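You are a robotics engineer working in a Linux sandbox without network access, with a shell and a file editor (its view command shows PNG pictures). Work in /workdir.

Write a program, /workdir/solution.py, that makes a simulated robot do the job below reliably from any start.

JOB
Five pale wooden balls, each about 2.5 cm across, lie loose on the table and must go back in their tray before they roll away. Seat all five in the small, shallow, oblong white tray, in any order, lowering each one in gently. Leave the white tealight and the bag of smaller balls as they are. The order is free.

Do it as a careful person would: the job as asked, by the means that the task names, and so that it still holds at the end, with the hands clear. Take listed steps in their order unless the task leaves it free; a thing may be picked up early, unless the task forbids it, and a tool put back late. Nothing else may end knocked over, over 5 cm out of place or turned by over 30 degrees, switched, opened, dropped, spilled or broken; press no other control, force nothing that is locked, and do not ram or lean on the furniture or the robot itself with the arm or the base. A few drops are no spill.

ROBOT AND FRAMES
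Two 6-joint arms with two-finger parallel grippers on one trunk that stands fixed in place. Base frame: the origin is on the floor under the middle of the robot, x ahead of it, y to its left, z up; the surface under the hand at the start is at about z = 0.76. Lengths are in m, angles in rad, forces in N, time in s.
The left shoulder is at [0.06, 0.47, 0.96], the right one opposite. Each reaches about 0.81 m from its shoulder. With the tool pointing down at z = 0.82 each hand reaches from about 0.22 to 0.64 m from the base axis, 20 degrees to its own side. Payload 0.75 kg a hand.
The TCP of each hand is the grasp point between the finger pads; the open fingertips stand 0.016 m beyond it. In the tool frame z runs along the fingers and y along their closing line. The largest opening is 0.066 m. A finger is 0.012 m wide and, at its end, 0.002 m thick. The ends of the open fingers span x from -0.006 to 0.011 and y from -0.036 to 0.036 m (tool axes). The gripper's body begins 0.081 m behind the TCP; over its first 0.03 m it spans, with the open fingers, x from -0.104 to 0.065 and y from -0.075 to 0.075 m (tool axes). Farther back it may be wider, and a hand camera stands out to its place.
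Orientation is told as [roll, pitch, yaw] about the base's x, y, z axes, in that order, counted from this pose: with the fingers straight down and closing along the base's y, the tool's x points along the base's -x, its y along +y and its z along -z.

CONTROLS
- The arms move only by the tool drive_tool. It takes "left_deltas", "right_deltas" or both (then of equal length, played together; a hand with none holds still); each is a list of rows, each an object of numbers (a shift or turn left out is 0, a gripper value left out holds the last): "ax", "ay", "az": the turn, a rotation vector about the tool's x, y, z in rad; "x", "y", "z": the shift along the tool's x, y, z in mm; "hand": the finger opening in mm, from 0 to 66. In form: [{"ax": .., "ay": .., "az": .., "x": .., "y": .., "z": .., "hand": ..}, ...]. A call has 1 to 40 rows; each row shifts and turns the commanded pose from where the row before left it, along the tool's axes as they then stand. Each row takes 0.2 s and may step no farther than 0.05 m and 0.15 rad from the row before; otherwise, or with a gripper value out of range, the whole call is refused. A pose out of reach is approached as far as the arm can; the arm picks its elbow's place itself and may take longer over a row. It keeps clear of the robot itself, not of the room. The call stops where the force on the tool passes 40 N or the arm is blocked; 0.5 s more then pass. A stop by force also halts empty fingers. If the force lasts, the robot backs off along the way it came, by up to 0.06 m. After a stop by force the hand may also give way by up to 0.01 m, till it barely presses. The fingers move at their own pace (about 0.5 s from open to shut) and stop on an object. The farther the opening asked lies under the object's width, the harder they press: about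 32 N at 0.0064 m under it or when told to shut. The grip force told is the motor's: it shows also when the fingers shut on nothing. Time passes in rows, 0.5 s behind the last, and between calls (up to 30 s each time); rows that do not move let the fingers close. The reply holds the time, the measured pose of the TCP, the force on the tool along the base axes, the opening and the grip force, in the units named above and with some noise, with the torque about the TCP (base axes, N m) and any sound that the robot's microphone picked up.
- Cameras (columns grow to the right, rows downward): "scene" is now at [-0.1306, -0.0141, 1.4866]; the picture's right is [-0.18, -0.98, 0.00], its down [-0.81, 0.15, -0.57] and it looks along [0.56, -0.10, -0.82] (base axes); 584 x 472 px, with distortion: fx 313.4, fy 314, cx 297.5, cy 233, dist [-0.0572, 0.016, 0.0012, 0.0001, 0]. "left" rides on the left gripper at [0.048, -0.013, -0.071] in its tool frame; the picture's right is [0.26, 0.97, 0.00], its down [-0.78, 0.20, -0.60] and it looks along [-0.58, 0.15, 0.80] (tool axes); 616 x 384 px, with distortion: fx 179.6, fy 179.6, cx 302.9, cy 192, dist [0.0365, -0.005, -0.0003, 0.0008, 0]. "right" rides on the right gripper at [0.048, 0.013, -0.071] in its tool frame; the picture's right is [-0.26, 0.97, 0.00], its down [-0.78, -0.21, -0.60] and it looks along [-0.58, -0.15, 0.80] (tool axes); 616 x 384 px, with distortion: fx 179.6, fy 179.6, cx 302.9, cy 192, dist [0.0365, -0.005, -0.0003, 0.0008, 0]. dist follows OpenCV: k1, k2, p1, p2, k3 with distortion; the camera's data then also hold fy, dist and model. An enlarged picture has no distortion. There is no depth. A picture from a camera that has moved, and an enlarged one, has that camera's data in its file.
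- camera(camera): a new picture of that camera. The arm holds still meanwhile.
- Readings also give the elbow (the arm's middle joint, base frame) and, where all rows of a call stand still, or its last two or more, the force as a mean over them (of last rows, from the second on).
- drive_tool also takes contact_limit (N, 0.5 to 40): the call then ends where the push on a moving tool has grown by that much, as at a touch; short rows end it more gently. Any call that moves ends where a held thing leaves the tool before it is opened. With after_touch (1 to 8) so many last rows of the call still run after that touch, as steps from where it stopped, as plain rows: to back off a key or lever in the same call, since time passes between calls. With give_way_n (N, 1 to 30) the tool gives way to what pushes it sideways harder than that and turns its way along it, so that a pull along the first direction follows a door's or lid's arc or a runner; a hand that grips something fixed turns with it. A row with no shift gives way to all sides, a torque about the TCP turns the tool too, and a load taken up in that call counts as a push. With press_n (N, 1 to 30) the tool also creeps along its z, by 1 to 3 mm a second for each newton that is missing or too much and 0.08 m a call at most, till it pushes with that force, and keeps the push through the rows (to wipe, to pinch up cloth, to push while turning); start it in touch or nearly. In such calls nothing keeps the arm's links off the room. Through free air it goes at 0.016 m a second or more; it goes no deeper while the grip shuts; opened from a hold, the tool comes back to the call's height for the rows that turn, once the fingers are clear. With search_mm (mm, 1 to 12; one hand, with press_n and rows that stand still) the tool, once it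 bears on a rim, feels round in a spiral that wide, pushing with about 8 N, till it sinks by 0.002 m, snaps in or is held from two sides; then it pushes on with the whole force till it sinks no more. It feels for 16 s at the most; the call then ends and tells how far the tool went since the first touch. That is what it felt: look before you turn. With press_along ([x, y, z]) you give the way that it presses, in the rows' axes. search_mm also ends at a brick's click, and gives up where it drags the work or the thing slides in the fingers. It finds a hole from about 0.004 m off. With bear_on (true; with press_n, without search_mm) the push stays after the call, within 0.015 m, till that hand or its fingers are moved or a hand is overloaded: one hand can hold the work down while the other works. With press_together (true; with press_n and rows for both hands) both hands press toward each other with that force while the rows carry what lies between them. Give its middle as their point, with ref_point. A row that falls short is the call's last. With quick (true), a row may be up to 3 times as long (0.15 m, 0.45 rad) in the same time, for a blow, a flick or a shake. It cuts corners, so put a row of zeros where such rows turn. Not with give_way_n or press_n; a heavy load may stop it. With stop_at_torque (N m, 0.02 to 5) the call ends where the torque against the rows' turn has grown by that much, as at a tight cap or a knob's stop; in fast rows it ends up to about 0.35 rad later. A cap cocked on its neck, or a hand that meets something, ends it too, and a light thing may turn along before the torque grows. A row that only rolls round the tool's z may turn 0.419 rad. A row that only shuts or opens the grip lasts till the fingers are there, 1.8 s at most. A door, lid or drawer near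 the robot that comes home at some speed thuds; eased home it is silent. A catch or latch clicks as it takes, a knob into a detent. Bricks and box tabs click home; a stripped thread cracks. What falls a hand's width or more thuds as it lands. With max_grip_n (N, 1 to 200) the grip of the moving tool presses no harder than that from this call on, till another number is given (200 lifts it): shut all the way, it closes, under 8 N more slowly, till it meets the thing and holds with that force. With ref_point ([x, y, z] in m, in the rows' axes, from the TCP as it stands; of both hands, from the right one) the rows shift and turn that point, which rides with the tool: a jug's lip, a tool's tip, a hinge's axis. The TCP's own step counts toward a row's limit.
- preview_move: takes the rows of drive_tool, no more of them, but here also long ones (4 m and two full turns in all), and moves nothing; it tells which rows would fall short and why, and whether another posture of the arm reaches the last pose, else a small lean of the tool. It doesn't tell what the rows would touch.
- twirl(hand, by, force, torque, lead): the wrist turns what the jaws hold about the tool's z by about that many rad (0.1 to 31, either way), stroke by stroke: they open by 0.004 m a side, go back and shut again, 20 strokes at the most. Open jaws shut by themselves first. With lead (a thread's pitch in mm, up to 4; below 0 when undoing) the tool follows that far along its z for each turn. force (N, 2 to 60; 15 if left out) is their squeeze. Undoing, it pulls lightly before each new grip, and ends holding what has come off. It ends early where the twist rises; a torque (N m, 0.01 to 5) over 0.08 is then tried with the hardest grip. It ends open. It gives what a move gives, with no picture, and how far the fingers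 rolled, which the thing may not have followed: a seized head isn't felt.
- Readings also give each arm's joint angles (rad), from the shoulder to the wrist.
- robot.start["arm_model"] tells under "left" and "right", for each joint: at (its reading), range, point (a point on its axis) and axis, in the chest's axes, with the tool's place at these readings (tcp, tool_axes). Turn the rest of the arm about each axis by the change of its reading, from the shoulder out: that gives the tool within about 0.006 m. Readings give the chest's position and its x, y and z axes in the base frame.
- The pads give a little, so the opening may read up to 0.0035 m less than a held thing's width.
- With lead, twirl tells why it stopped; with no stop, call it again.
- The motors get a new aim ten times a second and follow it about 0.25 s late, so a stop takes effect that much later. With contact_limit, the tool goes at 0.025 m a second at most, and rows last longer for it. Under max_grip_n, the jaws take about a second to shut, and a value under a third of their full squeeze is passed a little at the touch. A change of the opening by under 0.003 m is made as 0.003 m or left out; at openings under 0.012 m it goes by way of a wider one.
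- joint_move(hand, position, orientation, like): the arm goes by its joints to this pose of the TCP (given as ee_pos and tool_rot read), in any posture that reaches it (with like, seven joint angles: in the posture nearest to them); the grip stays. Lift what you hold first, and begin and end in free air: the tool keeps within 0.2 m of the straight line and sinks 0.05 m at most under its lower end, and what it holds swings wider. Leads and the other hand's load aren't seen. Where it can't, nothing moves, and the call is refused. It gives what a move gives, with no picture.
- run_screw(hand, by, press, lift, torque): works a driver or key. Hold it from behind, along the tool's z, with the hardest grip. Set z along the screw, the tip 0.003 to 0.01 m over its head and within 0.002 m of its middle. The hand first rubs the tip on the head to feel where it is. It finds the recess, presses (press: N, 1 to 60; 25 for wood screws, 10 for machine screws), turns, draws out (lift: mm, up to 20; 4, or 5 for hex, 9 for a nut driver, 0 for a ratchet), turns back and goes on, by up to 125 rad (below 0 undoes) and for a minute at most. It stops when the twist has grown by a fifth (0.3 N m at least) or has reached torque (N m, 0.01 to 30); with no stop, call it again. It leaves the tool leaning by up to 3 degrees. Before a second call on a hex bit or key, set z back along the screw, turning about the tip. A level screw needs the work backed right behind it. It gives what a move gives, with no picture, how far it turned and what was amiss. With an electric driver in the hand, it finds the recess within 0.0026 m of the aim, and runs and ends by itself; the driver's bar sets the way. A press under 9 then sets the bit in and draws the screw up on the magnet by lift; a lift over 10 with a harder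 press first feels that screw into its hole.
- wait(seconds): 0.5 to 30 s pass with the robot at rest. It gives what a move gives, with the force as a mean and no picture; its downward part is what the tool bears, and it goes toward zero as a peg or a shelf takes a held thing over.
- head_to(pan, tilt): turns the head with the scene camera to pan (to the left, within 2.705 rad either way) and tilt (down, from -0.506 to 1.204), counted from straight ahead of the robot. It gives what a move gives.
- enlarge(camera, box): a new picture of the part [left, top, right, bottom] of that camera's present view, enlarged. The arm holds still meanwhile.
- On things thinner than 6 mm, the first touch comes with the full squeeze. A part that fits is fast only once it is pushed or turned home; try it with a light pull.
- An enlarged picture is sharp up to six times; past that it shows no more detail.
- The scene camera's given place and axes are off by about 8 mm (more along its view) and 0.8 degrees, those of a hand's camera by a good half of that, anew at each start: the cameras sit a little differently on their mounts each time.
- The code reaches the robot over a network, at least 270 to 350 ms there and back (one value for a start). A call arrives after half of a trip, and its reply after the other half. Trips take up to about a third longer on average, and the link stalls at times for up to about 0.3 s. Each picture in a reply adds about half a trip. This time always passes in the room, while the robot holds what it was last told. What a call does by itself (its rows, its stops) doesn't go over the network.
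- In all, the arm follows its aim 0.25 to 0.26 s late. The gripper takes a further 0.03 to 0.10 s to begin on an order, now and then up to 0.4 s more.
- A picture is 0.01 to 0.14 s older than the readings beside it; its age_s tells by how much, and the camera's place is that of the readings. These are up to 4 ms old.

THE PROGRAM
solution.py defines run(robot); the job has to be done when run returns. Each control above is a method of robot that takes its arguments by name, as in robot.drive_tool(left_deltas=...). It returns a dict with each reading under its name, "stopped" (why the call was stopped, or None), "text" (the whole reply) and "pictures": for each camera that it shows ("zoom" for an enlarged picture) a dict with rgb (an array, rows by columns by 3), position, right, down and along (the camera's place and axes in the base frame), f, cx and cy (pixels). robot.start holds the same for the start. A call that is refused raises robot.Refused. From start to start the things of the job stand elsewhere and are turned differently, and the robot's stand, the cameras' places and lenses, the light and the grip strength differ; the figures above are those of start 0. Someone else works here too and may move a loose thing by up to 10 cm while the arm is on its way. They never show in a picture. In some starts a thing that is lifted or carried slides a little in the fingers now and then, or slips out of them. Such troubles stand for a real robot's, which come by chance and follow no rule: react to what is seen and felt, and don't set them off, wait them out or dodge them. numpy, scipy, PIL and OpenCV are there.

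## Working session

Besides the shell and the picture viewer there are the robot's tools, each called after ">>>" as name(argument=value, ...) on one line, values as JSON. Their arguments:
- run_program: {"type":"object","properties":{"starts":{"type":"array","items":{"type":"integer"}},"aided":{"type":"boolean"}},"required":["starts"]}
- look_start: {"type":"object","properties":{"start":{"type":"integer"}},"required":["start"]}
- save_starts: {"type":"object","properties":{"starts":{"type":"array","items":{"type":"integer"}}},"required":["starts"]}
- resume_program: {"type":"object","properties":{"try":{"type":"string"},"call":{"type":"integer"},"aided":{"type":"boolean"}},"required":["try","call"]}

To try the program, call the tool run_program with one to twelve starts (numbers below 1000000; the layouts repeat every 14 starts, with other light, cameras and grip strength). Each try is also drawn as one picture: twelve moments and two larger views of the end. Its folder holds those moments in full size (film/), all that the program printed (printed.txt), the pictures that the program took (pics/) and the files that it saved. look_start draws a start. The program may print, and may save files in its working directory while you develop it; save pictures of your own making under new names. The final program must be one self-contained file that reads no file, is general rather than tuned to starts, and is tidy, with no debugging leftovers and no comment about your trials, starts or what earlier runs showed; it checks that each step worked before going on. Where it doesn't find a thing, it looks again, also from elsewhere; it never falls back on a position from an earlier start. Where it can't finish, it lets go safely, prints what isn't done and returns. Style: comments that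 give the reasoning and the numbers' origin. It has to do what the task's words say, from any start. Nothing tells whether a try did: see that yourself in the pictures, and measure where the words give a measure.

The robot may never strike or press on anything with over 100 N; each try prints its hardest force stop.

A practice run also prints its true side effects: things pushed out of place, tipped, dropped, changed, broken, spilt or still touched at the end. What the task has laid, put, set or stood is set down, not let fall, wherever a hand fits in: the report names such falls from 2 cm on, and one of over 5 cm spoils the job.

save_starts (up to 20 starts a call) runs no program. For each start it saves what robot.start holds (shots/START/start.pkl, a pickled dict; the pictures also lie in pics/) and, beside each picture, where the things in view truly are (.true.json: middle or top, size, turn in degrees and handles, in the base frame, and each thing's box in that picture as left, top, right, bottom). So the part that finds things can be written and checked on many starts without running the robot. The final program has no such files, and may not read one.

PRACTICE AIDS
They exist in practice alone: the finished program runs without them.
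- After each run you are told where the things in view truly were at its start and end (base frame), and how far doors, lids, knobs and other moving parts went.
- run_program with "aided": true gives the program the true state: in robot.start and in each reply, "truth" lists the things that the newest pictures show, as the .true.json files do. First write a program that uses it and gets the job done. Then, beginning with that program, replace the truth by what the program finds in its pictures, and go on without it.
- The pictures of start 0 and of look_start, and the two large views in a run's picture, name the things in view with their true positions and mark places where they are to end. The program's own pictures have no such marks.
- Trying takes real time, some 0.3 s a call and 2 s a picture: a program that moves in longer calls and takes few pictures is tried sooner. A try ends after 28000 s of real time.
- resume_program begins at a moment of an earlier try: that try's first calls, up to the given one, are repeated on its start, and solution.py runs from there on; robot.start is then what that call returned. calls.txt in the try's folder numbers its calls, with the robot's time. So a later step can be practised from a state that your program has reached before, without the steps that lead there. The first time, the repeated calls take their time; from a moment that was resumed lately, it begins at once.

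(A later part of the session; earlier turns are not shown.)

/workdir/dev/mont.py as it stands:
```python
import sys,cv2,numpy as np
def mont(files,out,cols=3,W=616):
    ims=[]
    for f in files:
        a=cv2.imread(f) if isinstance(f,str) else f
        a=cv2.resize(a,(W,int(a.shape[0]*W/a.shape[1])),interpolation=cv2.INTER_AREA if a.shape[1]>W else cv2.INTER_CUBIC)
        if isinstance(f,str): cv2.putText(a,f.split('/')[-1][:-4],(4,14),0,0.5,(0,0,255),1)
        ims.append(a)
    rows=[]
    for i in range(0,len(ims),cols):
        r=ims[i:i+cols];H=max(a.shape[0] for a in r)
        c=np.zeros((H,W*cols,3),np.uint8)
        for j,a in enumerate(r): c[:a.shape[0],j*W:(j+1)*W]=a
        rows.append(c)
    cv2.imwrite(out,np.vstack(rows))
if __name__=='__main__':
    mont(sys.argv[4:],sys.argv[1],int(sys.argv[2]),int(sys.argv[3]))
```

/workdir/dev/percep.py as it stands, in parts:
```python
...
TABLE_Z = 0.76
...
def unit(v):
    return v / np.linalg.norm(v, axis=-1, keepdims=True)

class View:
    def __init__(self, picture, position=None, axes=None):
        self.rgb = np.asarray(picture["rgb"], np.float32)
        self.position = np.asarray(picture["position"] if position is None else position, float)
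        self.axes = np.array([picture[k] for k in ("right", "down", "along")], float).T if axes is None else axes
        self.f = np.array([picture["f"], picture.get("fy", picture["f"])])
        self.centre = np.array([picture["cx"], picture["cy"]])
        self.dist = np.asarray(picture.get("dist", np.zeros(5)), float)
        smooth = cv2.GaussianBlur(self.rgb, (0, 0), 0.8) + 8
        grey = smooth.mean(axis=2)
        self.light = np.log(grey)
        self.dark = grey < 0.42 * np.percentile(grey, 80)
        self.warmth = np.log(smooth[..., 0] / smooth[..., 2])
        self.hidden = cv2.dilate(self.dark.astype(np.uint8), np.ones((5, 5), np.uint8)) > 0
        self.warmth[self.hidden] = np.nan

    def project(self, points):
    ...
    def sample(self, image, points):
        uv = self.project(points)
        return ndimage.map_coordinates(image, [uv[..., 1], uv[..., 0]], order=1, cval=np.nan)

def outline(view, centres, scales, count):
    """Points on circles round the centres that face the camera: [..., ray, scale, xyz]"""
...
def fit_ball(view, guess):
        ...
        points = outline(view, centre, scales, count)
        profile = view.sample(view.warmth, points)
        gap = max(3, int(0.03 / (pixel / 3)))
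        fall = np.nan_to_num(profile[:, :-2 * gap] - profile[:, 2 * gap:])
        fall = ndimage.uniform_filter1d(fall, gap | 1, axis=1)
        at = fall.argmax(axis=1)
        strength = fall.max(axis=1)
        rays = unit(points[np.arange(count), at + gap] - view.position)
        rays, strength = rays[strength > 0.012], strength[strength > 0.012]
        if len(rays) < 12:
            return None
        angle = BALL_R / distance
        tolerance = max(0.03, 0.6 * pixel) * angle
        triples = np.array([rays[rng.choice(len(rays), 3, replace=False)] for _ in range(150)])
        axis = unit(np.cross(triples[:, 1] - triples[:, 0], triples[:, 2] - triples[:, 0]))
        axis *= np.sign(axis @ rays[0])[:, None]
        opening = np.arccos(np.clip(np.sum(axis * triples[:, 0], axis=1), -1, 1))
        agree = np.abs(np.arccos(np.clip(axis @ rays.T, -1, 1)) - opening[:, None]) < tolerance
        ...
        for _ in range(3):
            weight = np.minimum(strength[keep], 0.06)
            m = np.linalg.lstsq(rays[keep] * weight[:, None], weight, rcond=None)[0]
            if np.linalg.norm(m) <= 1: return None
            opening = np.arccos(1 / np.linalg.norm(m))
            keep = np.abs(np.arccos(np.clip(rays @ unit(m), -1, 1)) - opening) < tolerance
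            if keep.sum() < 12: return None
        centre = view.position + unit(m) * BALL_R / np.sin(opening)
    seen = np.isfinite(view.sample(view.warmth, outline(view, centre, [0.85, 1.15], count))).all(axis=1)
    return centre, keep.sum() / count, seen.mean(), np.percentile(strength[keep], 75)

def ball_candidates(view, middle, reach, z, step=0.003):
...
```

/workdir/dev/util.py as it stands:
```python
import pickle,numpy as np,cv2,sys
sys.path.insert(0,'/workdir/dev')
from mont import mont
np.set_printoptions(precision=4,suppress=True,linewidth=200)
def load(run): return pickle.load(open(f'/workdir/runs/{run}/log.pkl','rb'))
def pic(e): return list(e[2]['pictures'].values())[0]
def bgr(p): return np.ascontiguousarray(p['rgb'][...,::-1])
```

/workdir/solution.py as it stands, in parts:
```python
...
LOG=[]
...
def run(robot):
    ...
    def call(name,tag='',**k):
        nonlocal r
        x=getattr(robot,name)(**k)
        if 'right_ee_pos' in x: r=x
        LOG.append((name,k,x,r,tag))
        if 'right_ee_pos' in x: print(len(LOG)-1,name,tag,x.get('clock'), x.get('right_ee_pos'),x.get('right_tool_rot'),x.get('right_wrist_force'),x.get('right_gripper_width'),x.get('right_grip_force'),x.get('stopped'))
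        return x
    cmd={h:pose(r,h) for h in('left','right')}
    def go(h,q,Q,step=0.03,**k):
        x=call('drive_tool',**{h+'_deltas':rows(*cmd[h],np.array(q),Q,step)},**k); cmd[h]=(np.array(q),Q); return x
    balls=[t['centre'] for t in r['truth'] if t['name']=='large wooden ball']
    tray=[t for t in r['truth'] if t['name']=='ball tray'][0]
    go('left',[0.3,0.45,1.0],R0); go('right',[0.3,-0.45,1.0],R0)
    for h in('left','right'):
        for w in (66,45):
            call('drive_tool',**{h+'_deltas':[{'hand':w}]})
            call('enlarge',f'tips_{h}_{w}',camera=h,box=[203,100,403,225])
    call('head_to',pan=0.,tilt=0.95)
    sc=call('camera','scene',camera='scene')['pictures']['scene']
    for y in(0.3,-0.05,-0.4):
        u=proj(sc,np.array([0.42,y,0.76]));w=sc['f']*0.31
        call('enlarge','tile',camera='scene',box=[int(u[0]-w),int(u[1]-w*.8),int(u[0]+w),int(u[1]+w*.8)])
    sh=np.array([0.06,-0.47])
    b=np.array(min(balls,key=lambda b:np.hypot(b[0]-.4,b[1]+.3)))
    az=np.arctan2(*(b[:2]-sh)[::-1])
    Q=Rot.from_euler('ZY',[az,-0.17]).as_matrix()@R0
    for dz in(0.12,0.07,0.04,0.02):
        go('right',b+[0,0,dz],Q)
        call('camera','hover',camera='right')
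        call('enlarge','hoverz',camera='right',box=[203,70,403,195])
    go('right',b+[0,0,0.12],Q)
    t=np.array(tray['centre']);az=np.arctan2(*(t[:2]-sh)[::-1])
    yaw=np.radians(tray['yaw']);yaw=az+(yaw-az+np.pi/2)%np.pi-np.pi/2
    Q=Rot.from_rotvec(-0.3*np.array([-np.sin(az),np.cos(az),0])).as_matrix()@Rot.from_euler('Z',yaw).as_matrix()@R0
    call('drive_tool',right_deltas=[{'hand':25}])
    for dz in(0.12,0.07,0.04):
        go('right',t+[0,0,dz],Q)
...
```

```bash
cd /workdir; python3 - <<'E'
import re
s=open('dev/percep.py').read()
s=s.replace('''        self.dark = grey < 0.42 * np.percentile(grey, 80)
        self.warmth = np.log(smooth[..., 0] / smooth[..., 2])
''','''        self.warmth = np.log(smooth[..., 0] / smooth[..., 2])
        self.dark = (grey < 0.42 * np.percentile(grey, 80)) & (self.warmth < np.median(self.warmth) + 0.12)
''')
open('dev/percep.py','w').write(s)
E
cat > dev/t3.py <<'E'
import sys; sys.path.insert(0,'dev')
from util import *
from percep import *
Rot=Rotation
R0=np.diag([-1.,1,-1])
def pose(r,h): return np.array(r[h+'_ee_pos']), Rot.from_euler('xyz',r[h+'_tool_rot']).as_matrix()@R0
def corners(p):
    g=p['rgb'].astype(np.float32).mean(2); g=cv2.GaussianBlur(g,(0,0),0.8)
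    m=(g<0.5*np.percentile(g,70)+15).astype(np.uint8)
    cs,_=cv2.findContours(m,cv2.RETR_EXTERNAL,cv2.CHAIN_APPROX_NONE)
    cs=sorted(cs,key=cv2.contourArea)[-2:]; cs=sorted([c[:,0].astype(float) for c in cs],key=lambda c:c[:,0].mean())
    return [c[np.argmax(c@[s*0.8,-1])] for c,s in zip(cs,(1,-1))]
for s in (0,5,7,11):
    L=load(f'003_start{s}')
    B=np.array([t['centre'] for t in L[0][2]['truth'] if t['name']=='large wooden ball']);B[:,2]=.7725
    e=[e for e in L if e[4]=='tips_right_45'][0];h='right'
    p=pic(e);P,R=pose(e[3],h);w=e[3][h+'_gripper_width']
    C=R.T@np.array([p['right'],p['down'],p['along']]).T;c0=R.T@(p['position']-P);A=corners(p)
    def pr(X,c):
        d=(X-c)@C;return d[...,:2]/d[...,2:]*p['f']+[p['cx'],p['cy']]
    X=np.array([[0.005,-w/2,.016],[0.005,w/2,.016]])
    c=least_squares(lambda c:(pr(X,c)-A).ravel(),c0).x
    obs=[]
    for e in L:
        if e[4] in('hoverz','hover','tray'):
            P,R=pose(e[3],h);p=pic(e);v=View(p,P+R@c,R@C)
            cand,sc=ball_candidates(v,P,[.2,.2],.7725)
            got=[]
            for g in cand[:8]:
                r=fit_ball(v,g)
                if r is None or r[1]<0.7 or any(np.linalg.norm(r[0]-q)<.01 for q in got):continue
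                got.append(r[0]);b=B[np.linalg.norm(B-r[0],axis=1).argmin()]
                if e[4]=='hoverz' and np.linalg.norm(b[:2]-P[:2])<.02:print(s,e[4],'h %.3f'%(P[2]-.7725),'seen-true',((r[0]-b)*1000).round(1),'inl %.2f'%r[1])
                if e[4]!='tray':obs.append((P,r[0]-P,b,v.position))
    def res(x):
        o=[]
        for P,d,b,cam in obs:
            E=Rot.from_rotvec(x[3:]);q=P+x[:3]+E.apply(d)-b;u=unit(E.apply(P+d-cam));D=np.linalg.norm(P+d-cam)
            o.append((q-u*(q@u)*0.8)/D*0.1)
        return np.ravel(o)*1000
    f=least_squares(res,np.zeros(6),loss='soft_l1');print(' true-read mm',(f.x[:3]*1000).round(1),'deg',np.degrees(f.x[3:]).round(1),'rms',f.fun.std().round(2),len(obs))
E
python3 dev/t3.py
```

```text
0 hoverz h 0.122 seen-true [ 0.5 -0.1 -1.1] inl 1.00
0 hoverz h 0.076 seen-true [ 3.1  0.5 -0.7] inl 1.00
0 hoverz h 0.046 seen-true [ 3.2  0.1 -0.9] inl 1.00
0 hoverz h 0.026 seen-true [ 3.7 -0.2 -0.8] inl 1.00
 true-read mm [-4.   0.4  0.2] deg [-0.3 -1.7  2.7] rms 0.2 13
5 hoverz h 0.123 seen-true [-3.2  9.6  0.3] inl 1.00
5 hoverz h 0.077 seen-true [0.6 4.5 0.7] inl 1.00
5 hoverz h 0.046 seen-true [2.1 0.9 0.4] inl 1.00
5 hoverz h 0.026 seen-true [ 3.2 -1.7  0.2] inl 1.00
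 true-read mm [-4.2  4.6 -1.5] deg [-6.7 -3.6 -0.7] rms 0.19 8
7 hoverz h 0.123 seen-true [ 3.1  1.3 -0.6] inl 1.00
7 hoverz h 0.078 seen-true [5.  0.9 0.9] inl 1.00
7 hoverz h 0.048 seen-true [4.4 0.8 0.3] inl 1.00
7 hoverz h 0.028 seen-true [4.2 0.2 0.5] inl 1.00
 true-read mm [-4.  -0.2 -0.6] deg [-0.2 -0.1 -9. ] rms 0.26 8
11 hoverz h 0.126 seen-true [ 5.9 -5.6  0.2] inl 0.99
11 hoverz h 0.076 seen-true [ 3.9 -0.7 -0.5] inl 1.00
11 hoverz h 0.047 seen-true [ 3.8  2.3 -0.4] inl 0.74
11 hoverz h 0.026 seen-true [ 2.9  3.2 -1.4] inl 0.89
 true-read mm [-1.9 -6.2  0.8] deg [ 5.2  1.9 -2.5] rms 0.56 11
```

```bash
cd /workdir; python3 - <<'E'
s=open('solution.py').read()
head=s[:s.index("    go('left',[0.3,0.45,1.0],R0)")]
head=head.replace("        if 'right_ee_pos' in x: print(","        if 0: print(")
body='''    go('left',[0.3,0.45,1.0],R0)
    call('drive_tool',right_deltas=[{'hand':44}])
    sh=np.array([0.06,-0.47]);first=True
    bs=sorted([b for b in balls if np.linalg.norm(b[:2]-sh)<0.66],key=lambda b:b[1])
    for b in (bs[0],bs[-1]):
        b=np.array(b);az=np.arctan2(*(b[:2]-sh)[::-1])
        for psi,tilt in((0,.2),(0.9,.2),(-0.9,.2),(0,.5)):
            tilt=max(tilt,(np.linalg.norm(b[:2]-sh)-.56)/.2)
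            Q=Rot.from_rotvec(-tilt*np.array([-np.sin(az),np.cos(az),0])).as_matrix()@Rot.from_euler('Z',az+psi).as_matrix()@R0
            go('right',b+[0,0,.15],Q)
            for dz in(0.10,0.03):
                go('right',b+[0,0,dz],Q)
                call('camera',f'hover {psi} {tilt:.2f} {b[1]}',camera='right')
                if first: call('enlarge','tips',camera='right',box=[203,100,403,225]);first=False
            go('right',b+[0,0,.15],Q)
    pickle.dump(LOG,open('log.pkl','wb'))
'''
open('solution.py','w').write(head+body)
E
```

```text
(no output)
```

>>> run_program(starts=[5,11], aided=true)

```text
start 5: the program ran to its end; ended at 68 s after 51 calls; force stops 0; side effects: none; picture: runs/006_start5/film.png
truly, at the start (base frame, m): large wooden ball middle [0.477, 0.149, 0.772], turned -23.0 degrees; ball tray middle [0.449, 0.002, 0.772], turned 98.0 degrees; large wooden ball middle [0.379, 0.173, 0.772], turned 131.0 degrees; large wooden ball middle [0.431, -0.241, 0.772], turned 48.0 degrees; large wooden ball middle [0.38, -0.313, 0.772], turned -67.0 degrees; large wooden ball middle [0.351, -0.051, 0.772], turned -39.0 degrees; tealight middle [0.354, -0.14, 0.768], turned -90.0 degrees; turntable plate middle [0.628, -0.342, 0.782], turned to 0.0 degrees (shut 0.0, open 360.0); black can trigger middle [0.721, 0.113, 0.96], turned to -0.0 degrees (shut 0.0, open 17.0); flared bowl middle [0.64, -0.01, 0.807], turned -90.0 degrees; ribbed bowl middle [0.638, 0.202, 0.804], turned -90.0 degrees; bag of wooden balls middle [0.646, 0.222, 0.776], its own corners [[0.58, 0.18, 0.774], [0.643, 0.145, 0.77], [0.707, 0.253, 0.802], [0.643, 0.289, 0.805]], 86% lying open; black spray paint can middle [0.726, 0.082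, 0.874], turned -81.0 degrees; round wooden plaque middle [0.55, -0.55, 0.766], turned -70.0 degrees
truly, at the end (base frame, m): large wooden ball middle [0.477, 0.149, 0.772], turned -23.0 degrees; ball tray middle [0.449, 0.002, 0.772], turned 98.0 degrees; large wooden ball middle [0.379, 0.173, 0.772], turned 131.0 degrees; large wooden ball middle [0.431, -0.241, 0.772], turned 48.0 degrees; large wooden ball middle [0.38, -0.313, 0.772], turned -67.0 degrees; large wooden ball middle [0.351, -0.051, 0.772], turned -39.0 degrees; tealight middle [0.354, -0.14, 0.768], turned -90.0 degrees; flared bowl middle [0.64, -0.01, 0.807], turned -90.0 degrees; ribbed bowl middle [0.638, 0.202, 0.804], turned -90.0 degrees; black spray paint can middle [0.726, 0.082, 0.874], turned -81.0 degrees; black can trigger middle [0.721, 0.113, 0.96], turned to -0.0 degrees (shut 0.0, open 17.0); bag of wooden balls middle [0.646, 0.222, 0.776], its own corners [[0.58, 0.18, 0.774], [0.643, 0.145, 0.77], [0.707, 0.253, 0.802], [0.643, 0.289, 0.805]], 86% lying open; turntable plate middle [0.628, -0.342, 0.782], turned to 0.0 degrees (shut 0.0, open 360.0)
truly, parts that move: turntable plate turns from 0 (shut) to 360 (open) degrees: 0 at the start, 0 to 0 on the way, 0 at the end; black can trigger turns from 0 (shut) to 17 (open) degrees: -0 at the start, -0 to -0 on the way, -0 at the end; outlet switch turns from -14 (shut) to 14 (open) degrees: 14 at the start, 14 to 14 on the way, 14 at the end

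start 11: the program ran to its end; ended at 68 s after 51 calls; force stops 0; side effects: none; picture: runs/006_start11/film.png
truly, at the start (base frame, m): large wooden ball middle [0.435, 0.075, 0.772], turned 28.0 degrees; ball tray middle [0.4, -0.06, 0.772], turned 8.0 degrees; large wooden ball middle [0.434, 0.166, 0.772], turned 165.0 degrees; large wooden ball middle [0.463, -0.211, 0.772], turned -150.0 degrees; large wooden ball middle [0.323, -0.319, 0.772], turned 156.0 degrees; large wooden ball middle [0.278, 0.01, 0.772], turned 60.0 degrees; tealight middle [0.365, -0.14, 0.768], turned -90.0 degrees; black can trigger middle [0.721, 0.113, 0.96], turned to -0.0 degrees (shut 0.0, open 17.0); turntable plate middle [0.628, -0.342, 0.782], turned to 0.0 degrees (shut 0.0, open 360.0); flared bowl middle [0.64, -0.01, 0.807], turned -90.0 degrees; ribbed bowl middle [0.638, 0.202, 0.804], turned -90.0 degrees; black spray paint can middle [0.726, 0.082, 0.874], turned -81.0 degrees; bag of wooden balls middle [0.646, 0.222, 0.776], its own corners [[0.58, 0.18, 0.774], [0.643, 0.145, 0.77], [0.707, 0.253, 0.802], [0.643, 0.289, 0.805]], 86% lying open
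truly, at the end (base frame, m): large wooden ball middle [0.435, 0.075, 0.772], turned 28.0 degrees; ball tray middle [0.4, -0.06, 0.772], turned 8.0 degrees; large wooden ball middle [0.434, 0.166, 0.772], turned 165.0 degrees; large wooden ball middle [0.463, -0.211, 0.772], turned -150.0 degrees; large wooden ball middle [0.323, -0.319, 0.772], turned 156.0 degrees; large wooden ball middle [0.278, 0.01, 0.772], turned 60.0 degrees; tealight middle [0.365, -0.14, 0.768], turned -90.0 degrees; flared bowl middle [0.64, -0.01, 0.807], turned -90.0 degrees; ribbed bowl middle [0.638, 0.202, 0.804], turned -90.0 degrees; bag of wooden balls middle [0.646, 0.222, 0.776], its own corners [[0.58, 0.18, 0.774], [0.643, 0.145, 0.77], [0.707, 0.253, 0.802], [0.643, 0.289, 0.805]], 86% lying open
truly, parts that move: black can trigger turns from 0 (shut) to 17 (open) degrees: -0 at the start, -0 to -0 on the way, -0 at the end; turntable plate turns from 0 (shut) to 360 (open) degrees: 0 at the start, 0 to 0 on the way, 0 at the end; outlet switch turns from -14 (shut) to 14 (open) degrees: 14 at the start, 14 to 14 on the way, 14 at the end
```

```bash
cd /workdir; python3 - <<'E'
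s=open('dev/t3.py').read()
head=s[:s.index('for s in (0,5')]
open('dev/t4.py','w').write(head+'''
for s in (5,11):
    L=load(f'006_start{s}')
    B=np.array([t['centre'] for t in L[0][2]['truth'] if t['name']=='large wooden ball']);B[:,2]=.7725
    e=[e for e in L if e[4]=='tips'][0];h='right'
    p=pic(e);P,R=pose(e[3],h);w=e[3][h+'_gripper_width']
    C=R.T@np.array([p['right'],p['down'],p['along']]).T;c0=R.T@(p['position']-P);A=corners(p)
    def pr(X,c):
        d=(X-c)@C;return d[...,:2]/d[...,2:]*p['f']+[p['cx'],p['cy']]
    X=np.array([[0.0075,-w/2,.016],[0.0075,w/2,.016]])
    c=least_squares(lambda c:(pr(X,c)-A).ravel(),c0).x
    for tag in dict.fromkeys(e[4] for e in L if e[4].startswith('hover')):
      obs=[]
      for e in L:
        if e[4]==tag:
            P,R=pose(e[3],h);p=pic(e);v=View(p,P+R@c,R@C)
            cand,sc=ball_candidates(v,P,[.25,.25],.7725,.004)
            got=[]
            for g in cand[:8]:
                r=fit_ball(v,g)
                if r is None or r[1]<0.7 or any(np.linalg.norm(r[0]-q)<.01 for q in got):continue
                got.append(r[0]);b=B[np.linalg.norm(B-r[0],axis=1).argmin()]
                obs.append((P,r[0]-P,b,v.position))
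      def res(x):
        o=[]
        for P,d,b,cam in obs:
            E=Rot.from_rotvec(x[3:]);q=P+x[:3]+E.apply(d)-b;u=unit(E.apply(P+d-cam));D=np.linalg.norm(P+d-cam)
            o.append((q-u*(q@u)*0.8)/D*0.1)
        return np.r_[np.ravel(o)*1000,x[3:]]
      f=least_squares(res,np.zeros(6),loss='soft_l1');print(s,tag.ljust(24),'mm',(f.x[:3]*1000).round(1),'deg',np.degrees(f.x[3:]).round(1),'tool deg',np.degrees(R.T@f.x[3:]).round(1),'rms',f.fun.std().round(2),len(obs),np.round(e[3]['right_joint angles'],1))
''')
E
python3 dev/t4.py
```

```text
5 hover 0 0.20 -0.313      mm [ 55.5  29.2 -54. ] deg [-8.1 -2.6 -0.2] tool deg [ 8.3  1.3 -1.5] rms 0.08 2 [ 1.   0.3  0.   1.7 -0.   0.6  0. ]
5 hover 0.9 0.20 -0.313    mm [-19.6  44.  -94.6] deg [-26.9   2.2  41.5] tool deg [ -2.3  19.7 -45.3] rms 6.63 3 [ 1.   0.3  0.   1.7 -0.   0.6  0. ]
5 hover -0.9 0.20 -0.313   mm [ 59.1  -5.2 -51.5] deg [-6.5 -3.5  6.8] tool deg [ 3.4 -4.7 -8.2] rms 5.73 4 [ 1.   0.3  0.   1.7 -0.   0.6  0. ]
5 hover 0 0.50 -0.313      mm [ 33.4  67.5 -70.1] deg [-25.2   3.6  33. ] tool deg [  2.2  14.4 -39.1] rms 6.88 3 [ 1.   0.3  0.   1.7 -0.   0.6  0. ]
5 hover 0 0.20 -0.051      mm [ 29.3  54.9 -50.6] deg [-4.9 -6.5  6.1] tool deg [ 6.7  0.3 -7.7] rms 0.42 4 [ 1.   0.3  0.   1.7 -0.   0.6  0. ]
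5 hover 0.9 0.20 -0.051    mm [ -4.6  55.5 -61.5] deg [-5.1 -5.3 -0.1] tool deg [ 3.5  6.3 -1.4] rms 0.11 2 [ 1.   0.3  0.   1.7 -0.   0.6  0. ]
5 hover -0.9 0.20 -0.051   mm [ 59.5   2.7 -46.4] deg [ -9.8  -7.2 -12.7] tool deg [11.7 -8.3 10. ] rms 1.28 3 [ 1.   0.3  0.   1.7 -0.   0.6  0. ]
5 hover 0 0.50 -0.051      mm [ 25.   71.4 -32.7] deg [-5.4 -7.2  6.6] tool deg [  4.6   0.3 -10.2] rms 0.48 4 [ 1.   0.3  0.   1.7 -0.   0.6  0. ]
11 hover 0 0.20 -0.319      mm [ 0.9 -5.1  0.1] deg [ 5.1  1.3 -2.5] tool deg [-4.4 -1.4  3.5] rms 0.58 4 [ 1.1  0.4  0.   1.7 -0.   0.6  0. ]
11 hover 0.9 0.20 -0.319    mm [0. 0. 0.] deg [0. 0. 0.] tool deg [0. 0. 0.] rms 0.0 0 [ 1.1  0.4  0.   1.7 -0.   0.6  0. ]
11 hover -0.9 0.20 -0.319   mm [ 1.6 -4.4  0.3] deg [ 4.8  1.7 -2.1] tool deg [-3.5  2.9  3.1] rms 0.2 3 [ 1.1  0.4  0.   1.7 -0.   0.6  0. ]
11 hover 0 0.50 -0.319      mm [-10.4   6.9  -0.1] deg [-3.9 -6.  -2.6] tool deg [ 6.8 -3.2 -1. ] rms 0.52 2 [ 1.1  0.4  0.   1.7 -0.   0.6  0. ]
11 hover 0 0.20 0.01        mm [-4.8  2.8  0.9] deg [-0.  0. -0.] tool deg [-0.  0.  0.] rms 0.0 1 [ 1.1  0.4  0.   1.7 -0.   0.6  0. ]
11 hover 0.9 0.20 0.01      mm [-3.1 -4.9 -5.3] deg [ 3.   0.  -0.4] tool deg [ 1.4 -2.6  0.7] rms 0.13 2 [ 1.1  0.4  0.   1.7 -0.   0.6  0. ]
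11 hover -0.9 0.20 0.01     mm [ 1.2 -1.7  0.4] deg [2.3 2.9 0.1] tool deg [-2.9  2.2  0.7] rms 0.08 2 [ 1.1  0.4  0.   1.7 -0.   0.6  0. ]
11 hover 0 0.50 0.01        mm [0. 0. 0.] deg [0. 0. 0.] tool deg [0. 0. 0.] rms 0.0 0 [ 1.1  0.4  0.   1.7 -0.   0.6  0. ]
```

```bash
cd /workdir; python3 - <<'E'
import sys; sys.path.insert(0,'dev')
from util import *
L=load('006_start5'); ims=[bgr(pic(e)) for e in L if e[4]=='tips']+[bgr(pic(e)) for e in L if e[4].startswith('hover')][14:16]
L=load('006_start11'); H=[bgr(pic(e)) for e in L if e[4].startswith('hover')]
ims+=[H[i] for i in (2,3,8,9,14,15)]
mont(ims,'dev/a.png',3,616)
E
```

```text
(no output)
```

View /workdir/dev/a.png

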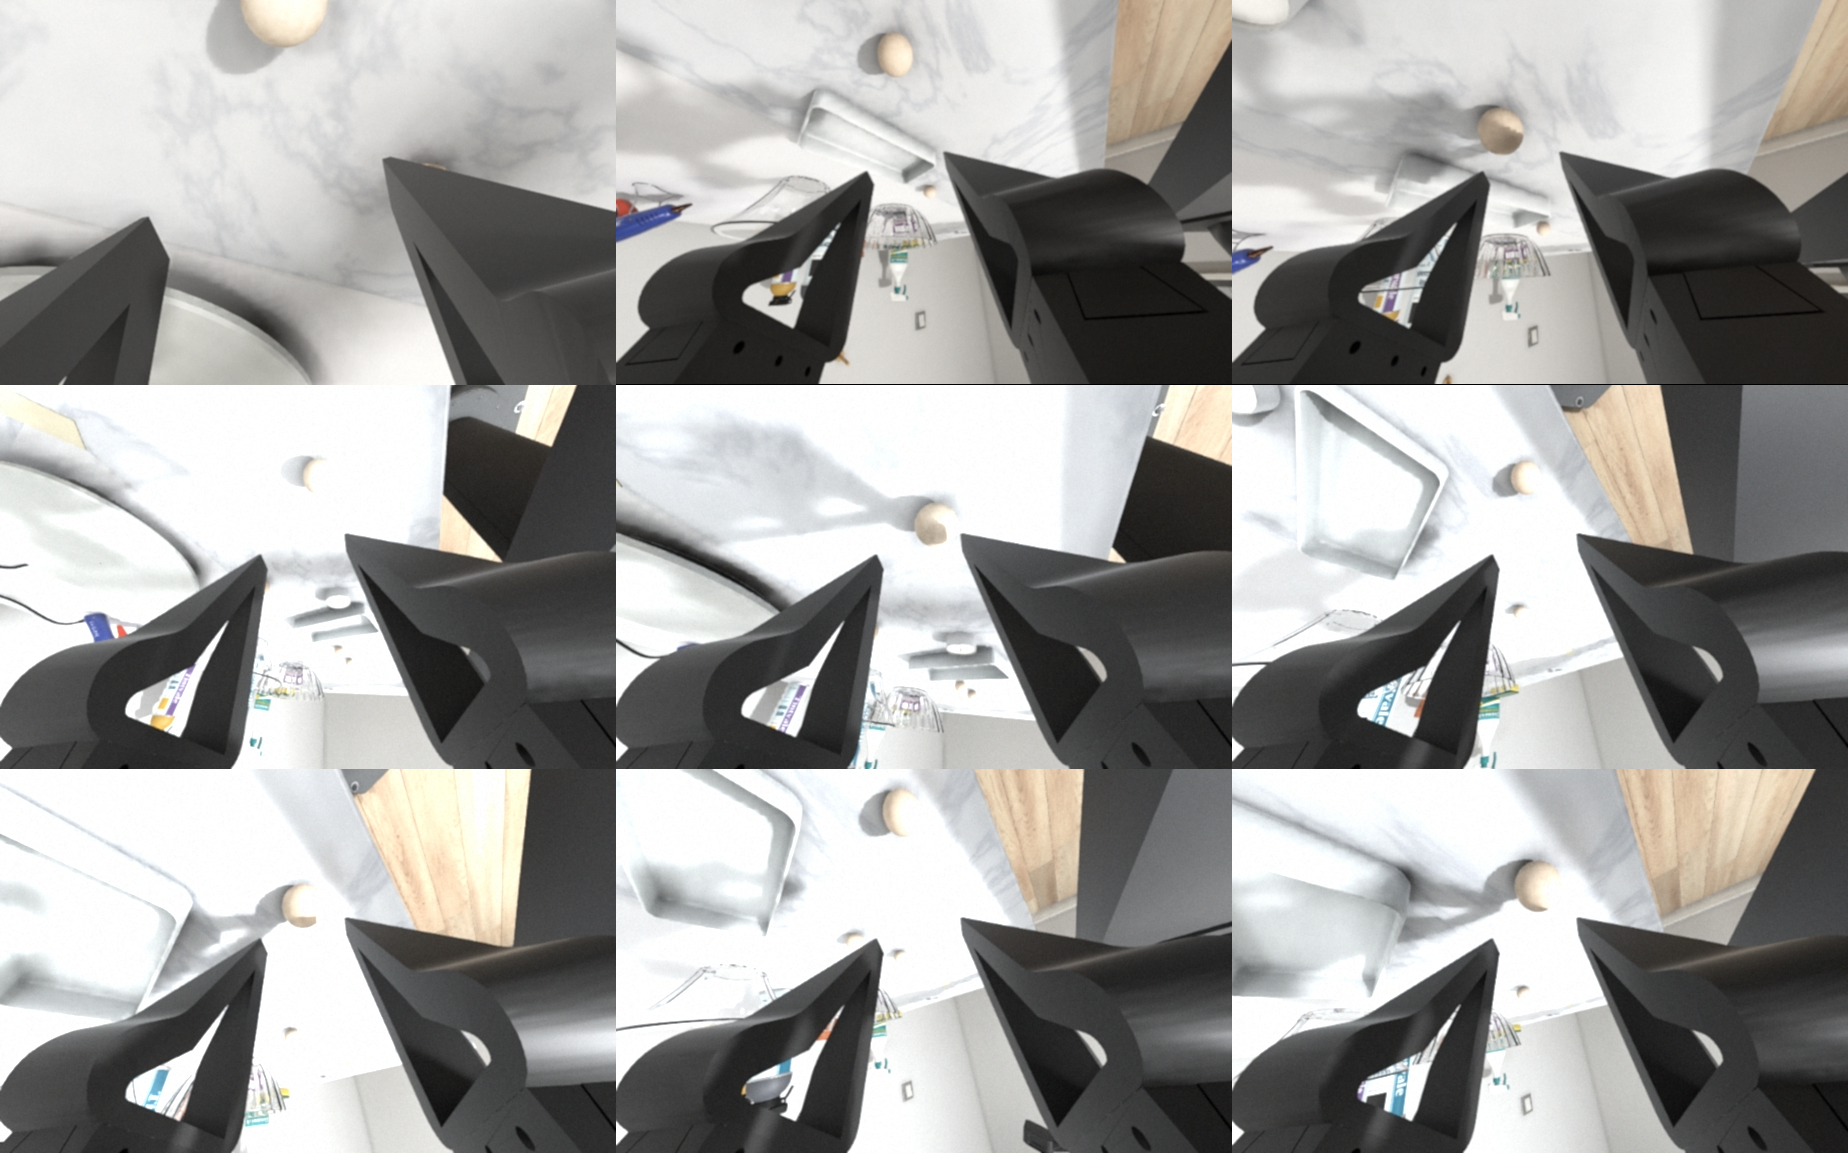

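```bash
cd /workdir; python3 - <<'E'
import sys; sys.path.insert(0,'dev')
from util import *
from percep import *
out=[]
for i in range(60):
    s=pickle.load(open(f'shots/{i}/start.pkl','rb'))
    o=[]
    for c in ('scene','left','right'):
        v=View(s['pictures'][c]);g=np.stack(np.meshgrid(np.arange(.27,.48,.005),np.arange(-.4,.3,.005),[.76]),-1).reshape(-1,3)
        b=v.sample(v.rgb.min(2),g);b=b[np.isfinite(b)&(b>100)]
        o.append((round(float((b>248).mean()),2),int(np.median(b))))
    out.append((i,o))
for k,c in enumerate(('scene','left','right')):
    print(c,[(i,o[k][0]) for i,o in sorted(out,key=lambda t:-t[1][k][0])[:9]],'darkest',[(i,o[k][1]) for i,o in sorted(out,key=lambda t:t[1][k][1])[:4]])
for s in (0,5,7,11):
  L=load(f'003_start{s}')
  print(s,[(e[4][:6],int(pic(e)['rgb'].mean()),int(np.percentile(pic(e)['rgb'],70))) for e in L if e[4] in('hover','hoverz','scene','tile','trayscene')])
E
```

```text
scene [(7, 0.86), (30, 0.7), (52, 0.55), (16, 0.49), (25, 0.43), (46, 0.36), (20, 0.31), (36, 0.19), (3, 0.14)] darkest [(45, 194), (26, 199), (29, 201), (48, 201)]
left [(31, 0.62), (23, 0.58), (57, 0.58), (37, 0.55), (27, 0.51), (24, 0.49), (44, 0.48), (11, 0.47), (52, 0.26)] darkest [(50, 143), (38, 180), (28, 181), (41, 183)]
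right [(41, 0.78), (11, 0.77), (38, 0.77), (20, 0.69), (25, 0.69), (32, 0.65), (16, 0.56), (22, 0.53), (5, 0.52)] darkest [(40, 159), (50, 183), (58, 185), (27, 187)]
0 [('scene', 142, 204), ('tile', 151, 189), ('tile', 153, 187), ('tile', 179, 217), ('hover', 172, 238), ('hoverz', 200, 234), ('hover', 170, 234), ('hoverz', 202, 231), ('hover', 168, 231), ('hoverz', 214, 242), ('hover', 174, 238), ('hoverz', 203, 230), ('traysc', 168, 217)]
5 [('scene', 150, 208), ('tile', 155, 190), ('tile', 157, 191), ('tile', 184, 223), ('hover', 172, 238), ('hoverz', 202, 237), ('hover', 168, 234), ('hoverz', 203, 235), ('hover', 164, 229), ('hoverz', 219, 253), ('hover', 166, 232), ('hoverz', 197, 226), ('traysc', 153, 203)]
7 [('scene', 169, 249), ('tile', 181, 231), ('tile', 189, 232), ('tile', 209, 255), ('hover', 147, 217), ('hoverz', 183, 225), ('hover', 154, 227), ('hoverz', 174, 215), ('hover', 147, 217), ('hoverz', 180, 219), ('hover', 138, 204), ('hoverz', 185, 228), ('traysc', 181, 237)]
11 [('scene', 148, 210), ('tile', 154, 187), ('tile', 158, 189), ('tile', 182, 221), ('hover', 178, 253), ('hoverz', 223, 255), ('hover', 188, 255), ('hoverz', 229, 255), ('hover', 176, 249), ('hoverz', 234, 255), ('hover', 183, 254), ('hoverz', 231, 255), ('traysc', 153, 196)]
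```

```bash
cd /workdir; python3 - <<'E'
s=open('dev/percep.py').read()
s=s.replace('''        self.hidden = cv2.dilate''','''        self.glare = (smooth[..., 2] > 8 + 247).astype(np.float32)
        self.hidden = cv2.dilate''')
s=s.replace('''    seen = np.isfinite(view.sample(view.warmth, outline(view, centre, [0.85, 1.15], count))).all(axis=1)
    return centre, keep.sum() / count, seen.mean(), np.percentile(strength[keep], 75)
''','''    ring = outline(view, centre, [0.88, 1.12], count)
    seen = np.isfinite(view.sample(view.warmth, ring)).all(axis=1) & ~(view.sample(view.glare, ring[:, 0]) > 0.5)
    seen[index[keep]] = True
    return centre, keep.sum() / count, seen.mean(), np.percentile(strength[keep], 75)
''')
s=s.replace('''        rays, strength = rays[strength > 0.012], strength[strength > 0.012]
''','''        index = np.flatnonzero(strength > 0.012)
        rays, strength = rays[index], strength[index]
''')
s+='''

TIP = np.array([0.0075, 0.0, 0.016])

def locate_camera(view, width):
    """view is in the tool frame."""
    light = cv2.GaussianBlur(view.light, (0, 0), 0.8)
    corners = np.array([TIP + [0, side * width / 2, 0] for side in (-1, 1)])
    found = []
    for side, corner in zip((-1, 1), corners):
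        at = view.project(corner)
        edges = [view.project(corner + 0.001 * np.array(way)) - at for way in ([0.2, side * 0.45, -1], [-1, 0, 0])]
        inward = unit(unit(edges[0]) + unit(edges[1]))
        half = np.arccos(inward @ unit(edges[0]))
        radius = int(0.05 * view.f[0])
        offsets = np.stack(np.meshgrid(*[np.arange(-radius, radius + 1.0)] * 2), axis=-1)
        reach = np.linalg.norm(offsets, axis=-1)
        off_axis = np.arccos(np.clip(offsets @ inward / np.maximum(reach, 1e-9), -1, 1))
        disc = (reach > 2) & (reach <= radius)
        inside, outside = disc & (off_axis < half - 0.15), disc & (off_axis > half + 0.15)
        score = cv2.filter2D(light, -1, outside / outside.sum() - inside / inside.sum())
        rows, cols = np.indices(score.shape)
        score[np.hypot(cols - at[0], rows - at[1]) > 0.25 * view.f[0]] = -1
        row, col = np.unravel_index(score.argmax(), score.shape)
        if score[row, col] < 0.6 or not (radius <= row < score.shape[0] - radius and radius <= col < score.shape[1] - radius):
            return None
        patch = np.exp(light[row - radius:row + radius + 1, col - radius:col + radius + 1])
        dark = patch < (np.median(patch[inside]) + np.percentile(patch[outside], 30)) / 2
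        labels, _ = ndimage.label(dark)
        finger = offsets[labels == np.bincount(labels[inside & dark]).argmax()]
        out = finger @ unit(np.array([-side * 0.8, -1.0]))
        found.append(finger[out > out.max() - 0.8].mean(axis=0) + [col, row])
    nominal = view.position
    fit = least_squares(lambda shift: (view.project(corners - shift) - found).ravel(), np.zeros(3))
    if np.abs(fit.fun).max() > 0.006 * view.f[0] or np.linalg.norm(fit.x) > 0.035:
        return None
    return nominal + fit.x
'''
open('dev/percep.py','w').write(s)
E
cat >> dev/util.py <<'E'
from scipy.spatial.transform import Rotation as Rot
R0=np.diag([-1.,1,-1])
def pose(r,h): return np.array(r[h+'_ee_pos']), Rot.from_euler('xyz',r[h+'_tool_rot']).as_matrix()@R0
def toolframe(e,h):
    p=pic(e);P,R=pose(e[3],h)
    return R.T@(p['position']-P),R.T@np.array([p['right'],p['down'],p['along']]).T
E
cat > dev/t4.py <<'E'
import sys; sys.path.insert(0,'dev')
from util import *
from percep import *
for s in (0,5,7,11):
    L=load(f'003_start{s}');o=[]
    for e in L:
        if e[4].startswith('tips') or e[4]=='hoverz':
            h=e[1]['camera'];c0,C=toolframe(e,h);w=e[3][h+'_gripper_width']
            v=View(pic(e),c0,C);c=locate_camera(v,w);o.append(None if c is None else (c*1000).round(1).tolist())
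            if e[4]=='tips_right_45':
                v=View(pic(e),c,C)
                def sc(x):
                    t=np.linspace(.004,.028,25)[:,None];S=0
                    for sd in(-1,1):
                        P=TIP+[0,sd*(w/2+x[2]*.001),0]+t*[x[0],sd*x[1],-1]
                        S+=np.nanmean(v.sample(v.light,P+[.0003,0,0])-v.sample(v.light,P-[.0003,0,0]))
                    return -S
                b=min(([a,b,c_] for a in np.arange(0,.5,.02) for b in np.arange(.1,.8,.02) for c_ in(1,2)),key=sc);print('  outer edge',np.round(b,2),sc(b))
    print(s,o)
for s in (5,11):
    L=load(f'006_start{s}')
    B=np.array([t['centre'] for t in L[0][2]['truth'] if t['name']=='large wooden ball']);B[:,2]=.7725
    e=[e for e in L if e[4]=='tips'][0];h='right'
    c0,C=toolframe(e,h);c=locate_camera(View(pic(e),c0,C),e[3][h+'_gripper_width']);print(c)
    for tag in dict.fromkeys(e[4] for e in L if e[4].startswith('hover')):
      obs=[];q=[]
      for e in L:
        if e[4]==tag:
            P,R=pose(e[3],h);p=pic(e);v=View(p,P+R@c,R@C)
            cand,sc=ball_candidates(v,P,[.25,.25],.7725,.004)
            got=[]
            for g in cand[:14]:
                r=fit_ball(v,g)
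                if r is None or r[1]<0.4 or r[1]/r[2]<.8 or any(np.linalg.norm(r[0]-q)<.01 for q in got):continue
                got.append(r[0]);b=B[np.linalg.norm(B-r[0],axis=1).argmin()]
                if np.linalg.norm(b-r[0])<.06: obs.append((P,r[0]-P,b,v.position));q.append('%.2f/%.2f'%r[1:3])
                else: q.append('FALSE')
      def res(x):
        o=[]
        for P,d,b,cam in obs:
            E=Rot.from_rotvec(x[3:]);q=P+x[:3]+E.apply(d)-b;u=unit(E.apply(P+d-cam));D=np.linalg.norm(P+d-cam)
            o.append((q-u*(q@u)*0.8)/D*0.1)
        return np.r_[np.ravel(o)*1000,x[3:]]
      f=least_squares(res,np.zeros(6),loss='soft_l1');print(s,tag.ljust(22),'mm',(f.x[:3]*1000).round(1),'deg',np.degrees(f.x[3:]).round(1),'rms',f.fun.std().round(2),*q)
E
python3 dev/t4.py
```

```text
  outer edge [0.2  0.42 2.  ] -2.0087295
0 [[49.9, -12.6, -71.1], [49.4, -12.4, -70.4], [52.8, 15.1, -77.6], [52.8, 15.0, -77.0], [52.9, 14.8, -77.1], [52.7, 14.9, -77.2], None, None]
  outer edge [0.2  0.42 2.  ] -1.7971354
5 [[47.9, -12.5, -67.8], [47.7, -12.5, -67.7], [49.6, 19.8, -73.8], [49.5, 19.6, -73.5], [50.0, 19.6, -73.7], [49.6, 19.8, -73.8], [49.8, 19.6, -73.8], [49.5, 19.6, -73.6]]
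  outer edge [0.  0.1 1. ] nan
7 [None, [46.8, -13.3, -69.9], [35.0, 15.5, -64.2], None, None, None, None, None]
  outer edge [0.24 0.3  2.  ] -1.8583775
11 [[44.9, -6.4, -72.4], [44.6, -6.3, -72.1], [47.2, 11.7, -67.3], [46.9, 11.5, -67.0], None, [47.1, 11.5, -67.0], None, None]
[ 0.0494  0.0196 -0.0737]
5 hover 0 0.20 -0.313    mm [-0.4  7.4 -2.4] deg [-8.  -2.5 -0.2] rms 0.09 1.00/1.00 0.97/1.00
5 hover 0.9 0.20 -0.313  mm [-4.1  5.9  1.7] deg [-7.5 -4.5  7.6] rms 0.24 1.00/1.00 1.00/1.00 0.99/1.00 0.67/0.67
5 hover -0.9 0.20 -0.313 mm [-4.9  9.3 -0.1] deg [-8.1 -4.7  6.9] rms 0.18 1.00/1.00 1.00/1.00 FALSE 1.00/1.00 0.40/0.40 FALSE
5 hover 0 0.50 -0.313    mm [-9.3 11.9 -0.8] deg [-7.  -5.   7.1] rms 0.31 1.00/1.00 1.00/1.00 1.00/1.00 0.43/0.43
5 hover 0 0.20 -0.051    mm [-4.   4.6  0. ] deg [-4.8 -6.4  6.1] rms 0.42 1.00/1.00 1.00/1.00 1.00/1.00 0.86/1.00 FALSE
5 hover 0.9 0.20 -0.051  mm [-2.6  2.8  1. ] deg [-4.  -6.3  6.2] rms 0.46 0.85/1.00 0.92/1.00 1.00/1.00 0.78/0.89
5 hover -0.9 0.20 -0.051 mm [-3.4  4.3 -1.6] deg [-3.8 -6.3  5.8] rms 0.34 1.00/1.00 1.00/1.00 0.75/0.75 0.85/0.86 1.00/1.00
5 hover 0 0.50 -0.051    mm [-11.1   8.6  -1.4] deg [-5.2 -7.   6.6] rms 0.49 1.00/1.00 1.00/1.00 0.97/1.00 0.89/1.00
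[ 0.0471  0.0116 -0.0669]
11 hover 0 0.20 -0.319    mm [ 1.  -5.1  0. ] deg [ 5.1  1.3 -2.5] rms 0.59 1.00/1.00 0.96/0.96 FALSE FALSE FALSE 1.00/1.00 0.71/0.71
11 hover 0.9 0.20 -0.319  mm [ 0.6 -6.6  3.2] deg [5.7 1.7 0.2] rms 0.13 0.57/0.57 FALSE FALSE FALSE FALSE 0.62/0.78 FALSE
11 hover -0.9 0.20 -0.319 mm [ 2.1 -4.9 -0.4] deg [ 5.2  1.9 -2.4] rms 0.3 1.00/1.00 1.00/1.00 FALSE FALSE 1.00/1.00 0.44/0.47 FALSE
11 hover 0 0.50 -0.319    mm [  4.3 -12.1   1. ] deg [ 5.8  2.5 -3.1] rms 0.71 0.76/0.76 0.92/0.92 0.67/0.67 0.72/0.72
11 hover 0 0.20 0.01      mm [ 0.4 -3.3  4.1] deg [ 2.8  3.  -1.4] rms 0.26 0.81/0.82 0.67/0.67 0.69/0.78 0.50/0.50
11 hover 0.9 0.20 0.01    mm [ 3.3 -6.1  4.7] deg [ 3.5  4.  -0.9] rms 0.27 0.92/0.92 0.76/0.76 FALSE 0.49/0.58 0.69/0.69 0.51/0.51
11 hover -0.9 0.20 0.01   mm [ 0.6 -2.5  0.9] deg [ 2.9  2.4 -1.5] rms 0.38 0.85/0.85 0.58/0.58 FALSE 0.97/1.00 0.62/0.62
11 hover 0 0.50 0.01      mm [ 5. -7.  4.] deg [ 2.7  2.7 -2.2] rms 0.44 0.71/0.72 0.57/0.57 0.56/0.56 FALSE 0.57/0.68 0.64/0.64/workdir/dev/t4.py:16: RuntimeWarning: Mean of empty slice
  S+=np.nanmean(v.sample(v.light,P+[.0003,0,0])-v.sample(v.light,P-[.0003,0,0]))
```

```bash
cd /workdir; cat >> dev/percep.py <<'E'

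TRAY_HALF = np.array([0.075, 0.0375])
TRAY_WALL = 0.0025
RIM_Z = TABLE_Z + 0.024

def flat_turn(yaw):
    return np.array([[np.cos(yaw), -np.sin(yaw), 0], [np.sin(yaw), np.cos(yaw), 0], [0, 0, 1]])

def rim_points(spacing):
    points, normals, sides = [], [], []
    for side, (axis, sign) in enumerate([(0, 1), (0, -1), (1, 1), (1, -1)]):
        half = TRAY_HALF[1 - axis] - 0.010
        for t in np.linspace(-half, half, int(2 * half / spacing) + 1):
            normal = sign * np.eye(3)[axis]
            points.append(normal * (TRAY_HALF[axis] - TRAY_WALL / 2) + t * np.eye(3)[1 - axis])
            normals.append(normal)
            sides.append(side)
    return np.array(points), np.array(normals), np.array(sides)

def search_tray(view, middle, reach, yaws, step=0.002):
    margin = 0.09
    xs, ys = (np.arange(-r - margin, r + margin, step / 2) + m for m, r in zip(middle, reach))
    grid = np.stack(np.meshgrid(xs, ys, [RIM_Z], indexing="ij"), axis=-1)[:, :, 0]
    light = view.sample(view.light + 0 * view.warmth, grid)
    slope = np.nan_to_num(np.stack([ndimage.gaussian_filter(light, 1.2, order=o, truncate=2.5) for o in ((1, 0), (0, 1))], axis=-1))[::2, ::2] / (step / 2)
    grid = grid[::2, ::2]
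    away = (grid - view.position)[..., :2]
    points, normals, sides = rim_points(0.008)
    pad = int(margin / step)
    rows, cols = grid.shape[0] - 2 * pad, grid.shape[1] - 2 * pad
    best = (-np.inf,)
    for yaw in yaws:
        turn = flat_turn(yaw)
        offsets = np.round(points @ turn.T / step).astype(int)[:, :2] + pad
        per_side = []
        for axis in (0, 1):
            normal, tangent = turn[:2, axis], turn[:2, 1 - axis]
            fall = -(slope @ normal) * np.sign(away @ normal)
            edge = np.tanh(np.maximum(fall - np.abs(slope @ tangent), 0) / 20).astype(np.float32)
            edge = cv2.dilate(edge, np.ones((2, 2)))
            for side in (2 * axis, 2 * axis + 1):
                per_side.append(np.mean([edge[i:i + rows, j:j + cols] for i, j in offsets[sides == side]], axis=0))
        score = np.sqrt(np.array(per_side) + 0.02).mean(axis=0) ** 2
        i, j = np.unravel_index(score.argmax(), score.shape)
        if score[i, j] > best[0]:
            best = (score[i, j], grid[i + pad, j + pad], yaw)
    return best

def rim_evidence(view, centre, turn, blur):
    points, normals, sides = rim_points(0.004)
    points, normals = points @ turn.T + centre, normals @ turn.T
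    beyond = normals * np.sign(np.sum(normals * (points - view.position), axis=1))[:, None]
    edge = points + beyond * TRAY_WALL / 2
    light = view.sample(view.plain, np.stack([edge - beyond * blur, edge + beyond * blur]))
    return np.tanh((light[0] - light[1]) / 0.12), sides
E
sed -i 's/        self.warmth\[self.hidden\] = np.nan/        self.warmth[self.hidden] = np.nan\n        self.plain = np.where(self.hidden, np.nan, self.light)/; s/view.light + 0 \* view.warmth/view.plain/' dev/percep.py
cat > dev/t5.py <<'E'
import sys; sys.path.insert(0,'dev')
from util import *
from percep import *
import json,time
o=[]
for i in range(60):
    s=pickle.load(open(f'shots/{i}/start.pkl','rb'))
    T=[t for t in json.load(open(f'shots/{i}/pics/000_scene.true.json'))['things'] if t['name']=='ball tray'][0]
    v=View(s['pictures']['scene']);t0=time.time()
    sc,c,yaw=search_tray(v,[.42,0],[.17,.45],np.radians(np.arange(0,180,3)))
    e=np.linalg.norm((c-T['centre'])[:2]);dy=(np.degrees(yaw)-T['yaw']+90)%180-90
    o.append('%d:%.2f/%d/%d%s'%(i,sc,e*1000,dy,' BAD' if e>.035 or abs(dy)>6 else ''))
print(*o,time.time()-t0)
E
python3 dev/t5.py
```

```text
0:0.30/5/0 1:0.30/13/2 2:0.44/4/-10 BAD 3:0.47/26/-1 4:0.28/442/-44 BAD 5:0.34/8/1 6:0.34/5/2 7:0.31/27/10 BAD 8:0.51/5/3 9:0.61/13/3 10:0.45/25/-1 11:0.55/22/1 12:0.67/17/1 13:0.56/7/-1 14:0.35/18/0 15:0.25/23/-4 16:0.30/203/-46 BAD 17:0.49/12/2 18:0.30/443/-35 BAD 19:0.46/15/1 20:0.26/329/-37 BAD 21:0.34/31/4 22:0.52/10/3 23:0.57/12/3 24:0.35/10/-1 25:0.43/15/1 26:0.44/17/-2 27:0.51/9/-1 28:0.29/406/60 BAD 29:0.38/7/-1 30:0.36/27/-13 BAD 31:0.52/19/2 32:0.30/33/7 BAD 33:0.43/14/4 34:0.26/342/-43 BAD 35:0.33/24/4 36:0.43/23/3 37:0.54/3/3 38:0.43/12/-1 39:0.73/7/1 40:0.26/17/1 41:0.63/9/-1 42:0.26/416/51 BAD 43:0.33/23/-1 44:0.32/10/5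 45:0.40/28/2 46:0.35/40/7 BAD 47:0.38/16/1 48:0.49/11/-1 49:0.28/34/10 BAD 50:0.48/29/0 51:0.46/7/3 52:0.31/4/2 53:0.57/6/-2 54:0.33/15/1 55:0.52/10/-1 56:0.29/16/0 57:0.38/7/-1 58:0.28/17/-10 BAD 59:0.40/12/2 0.2681713104248047
```

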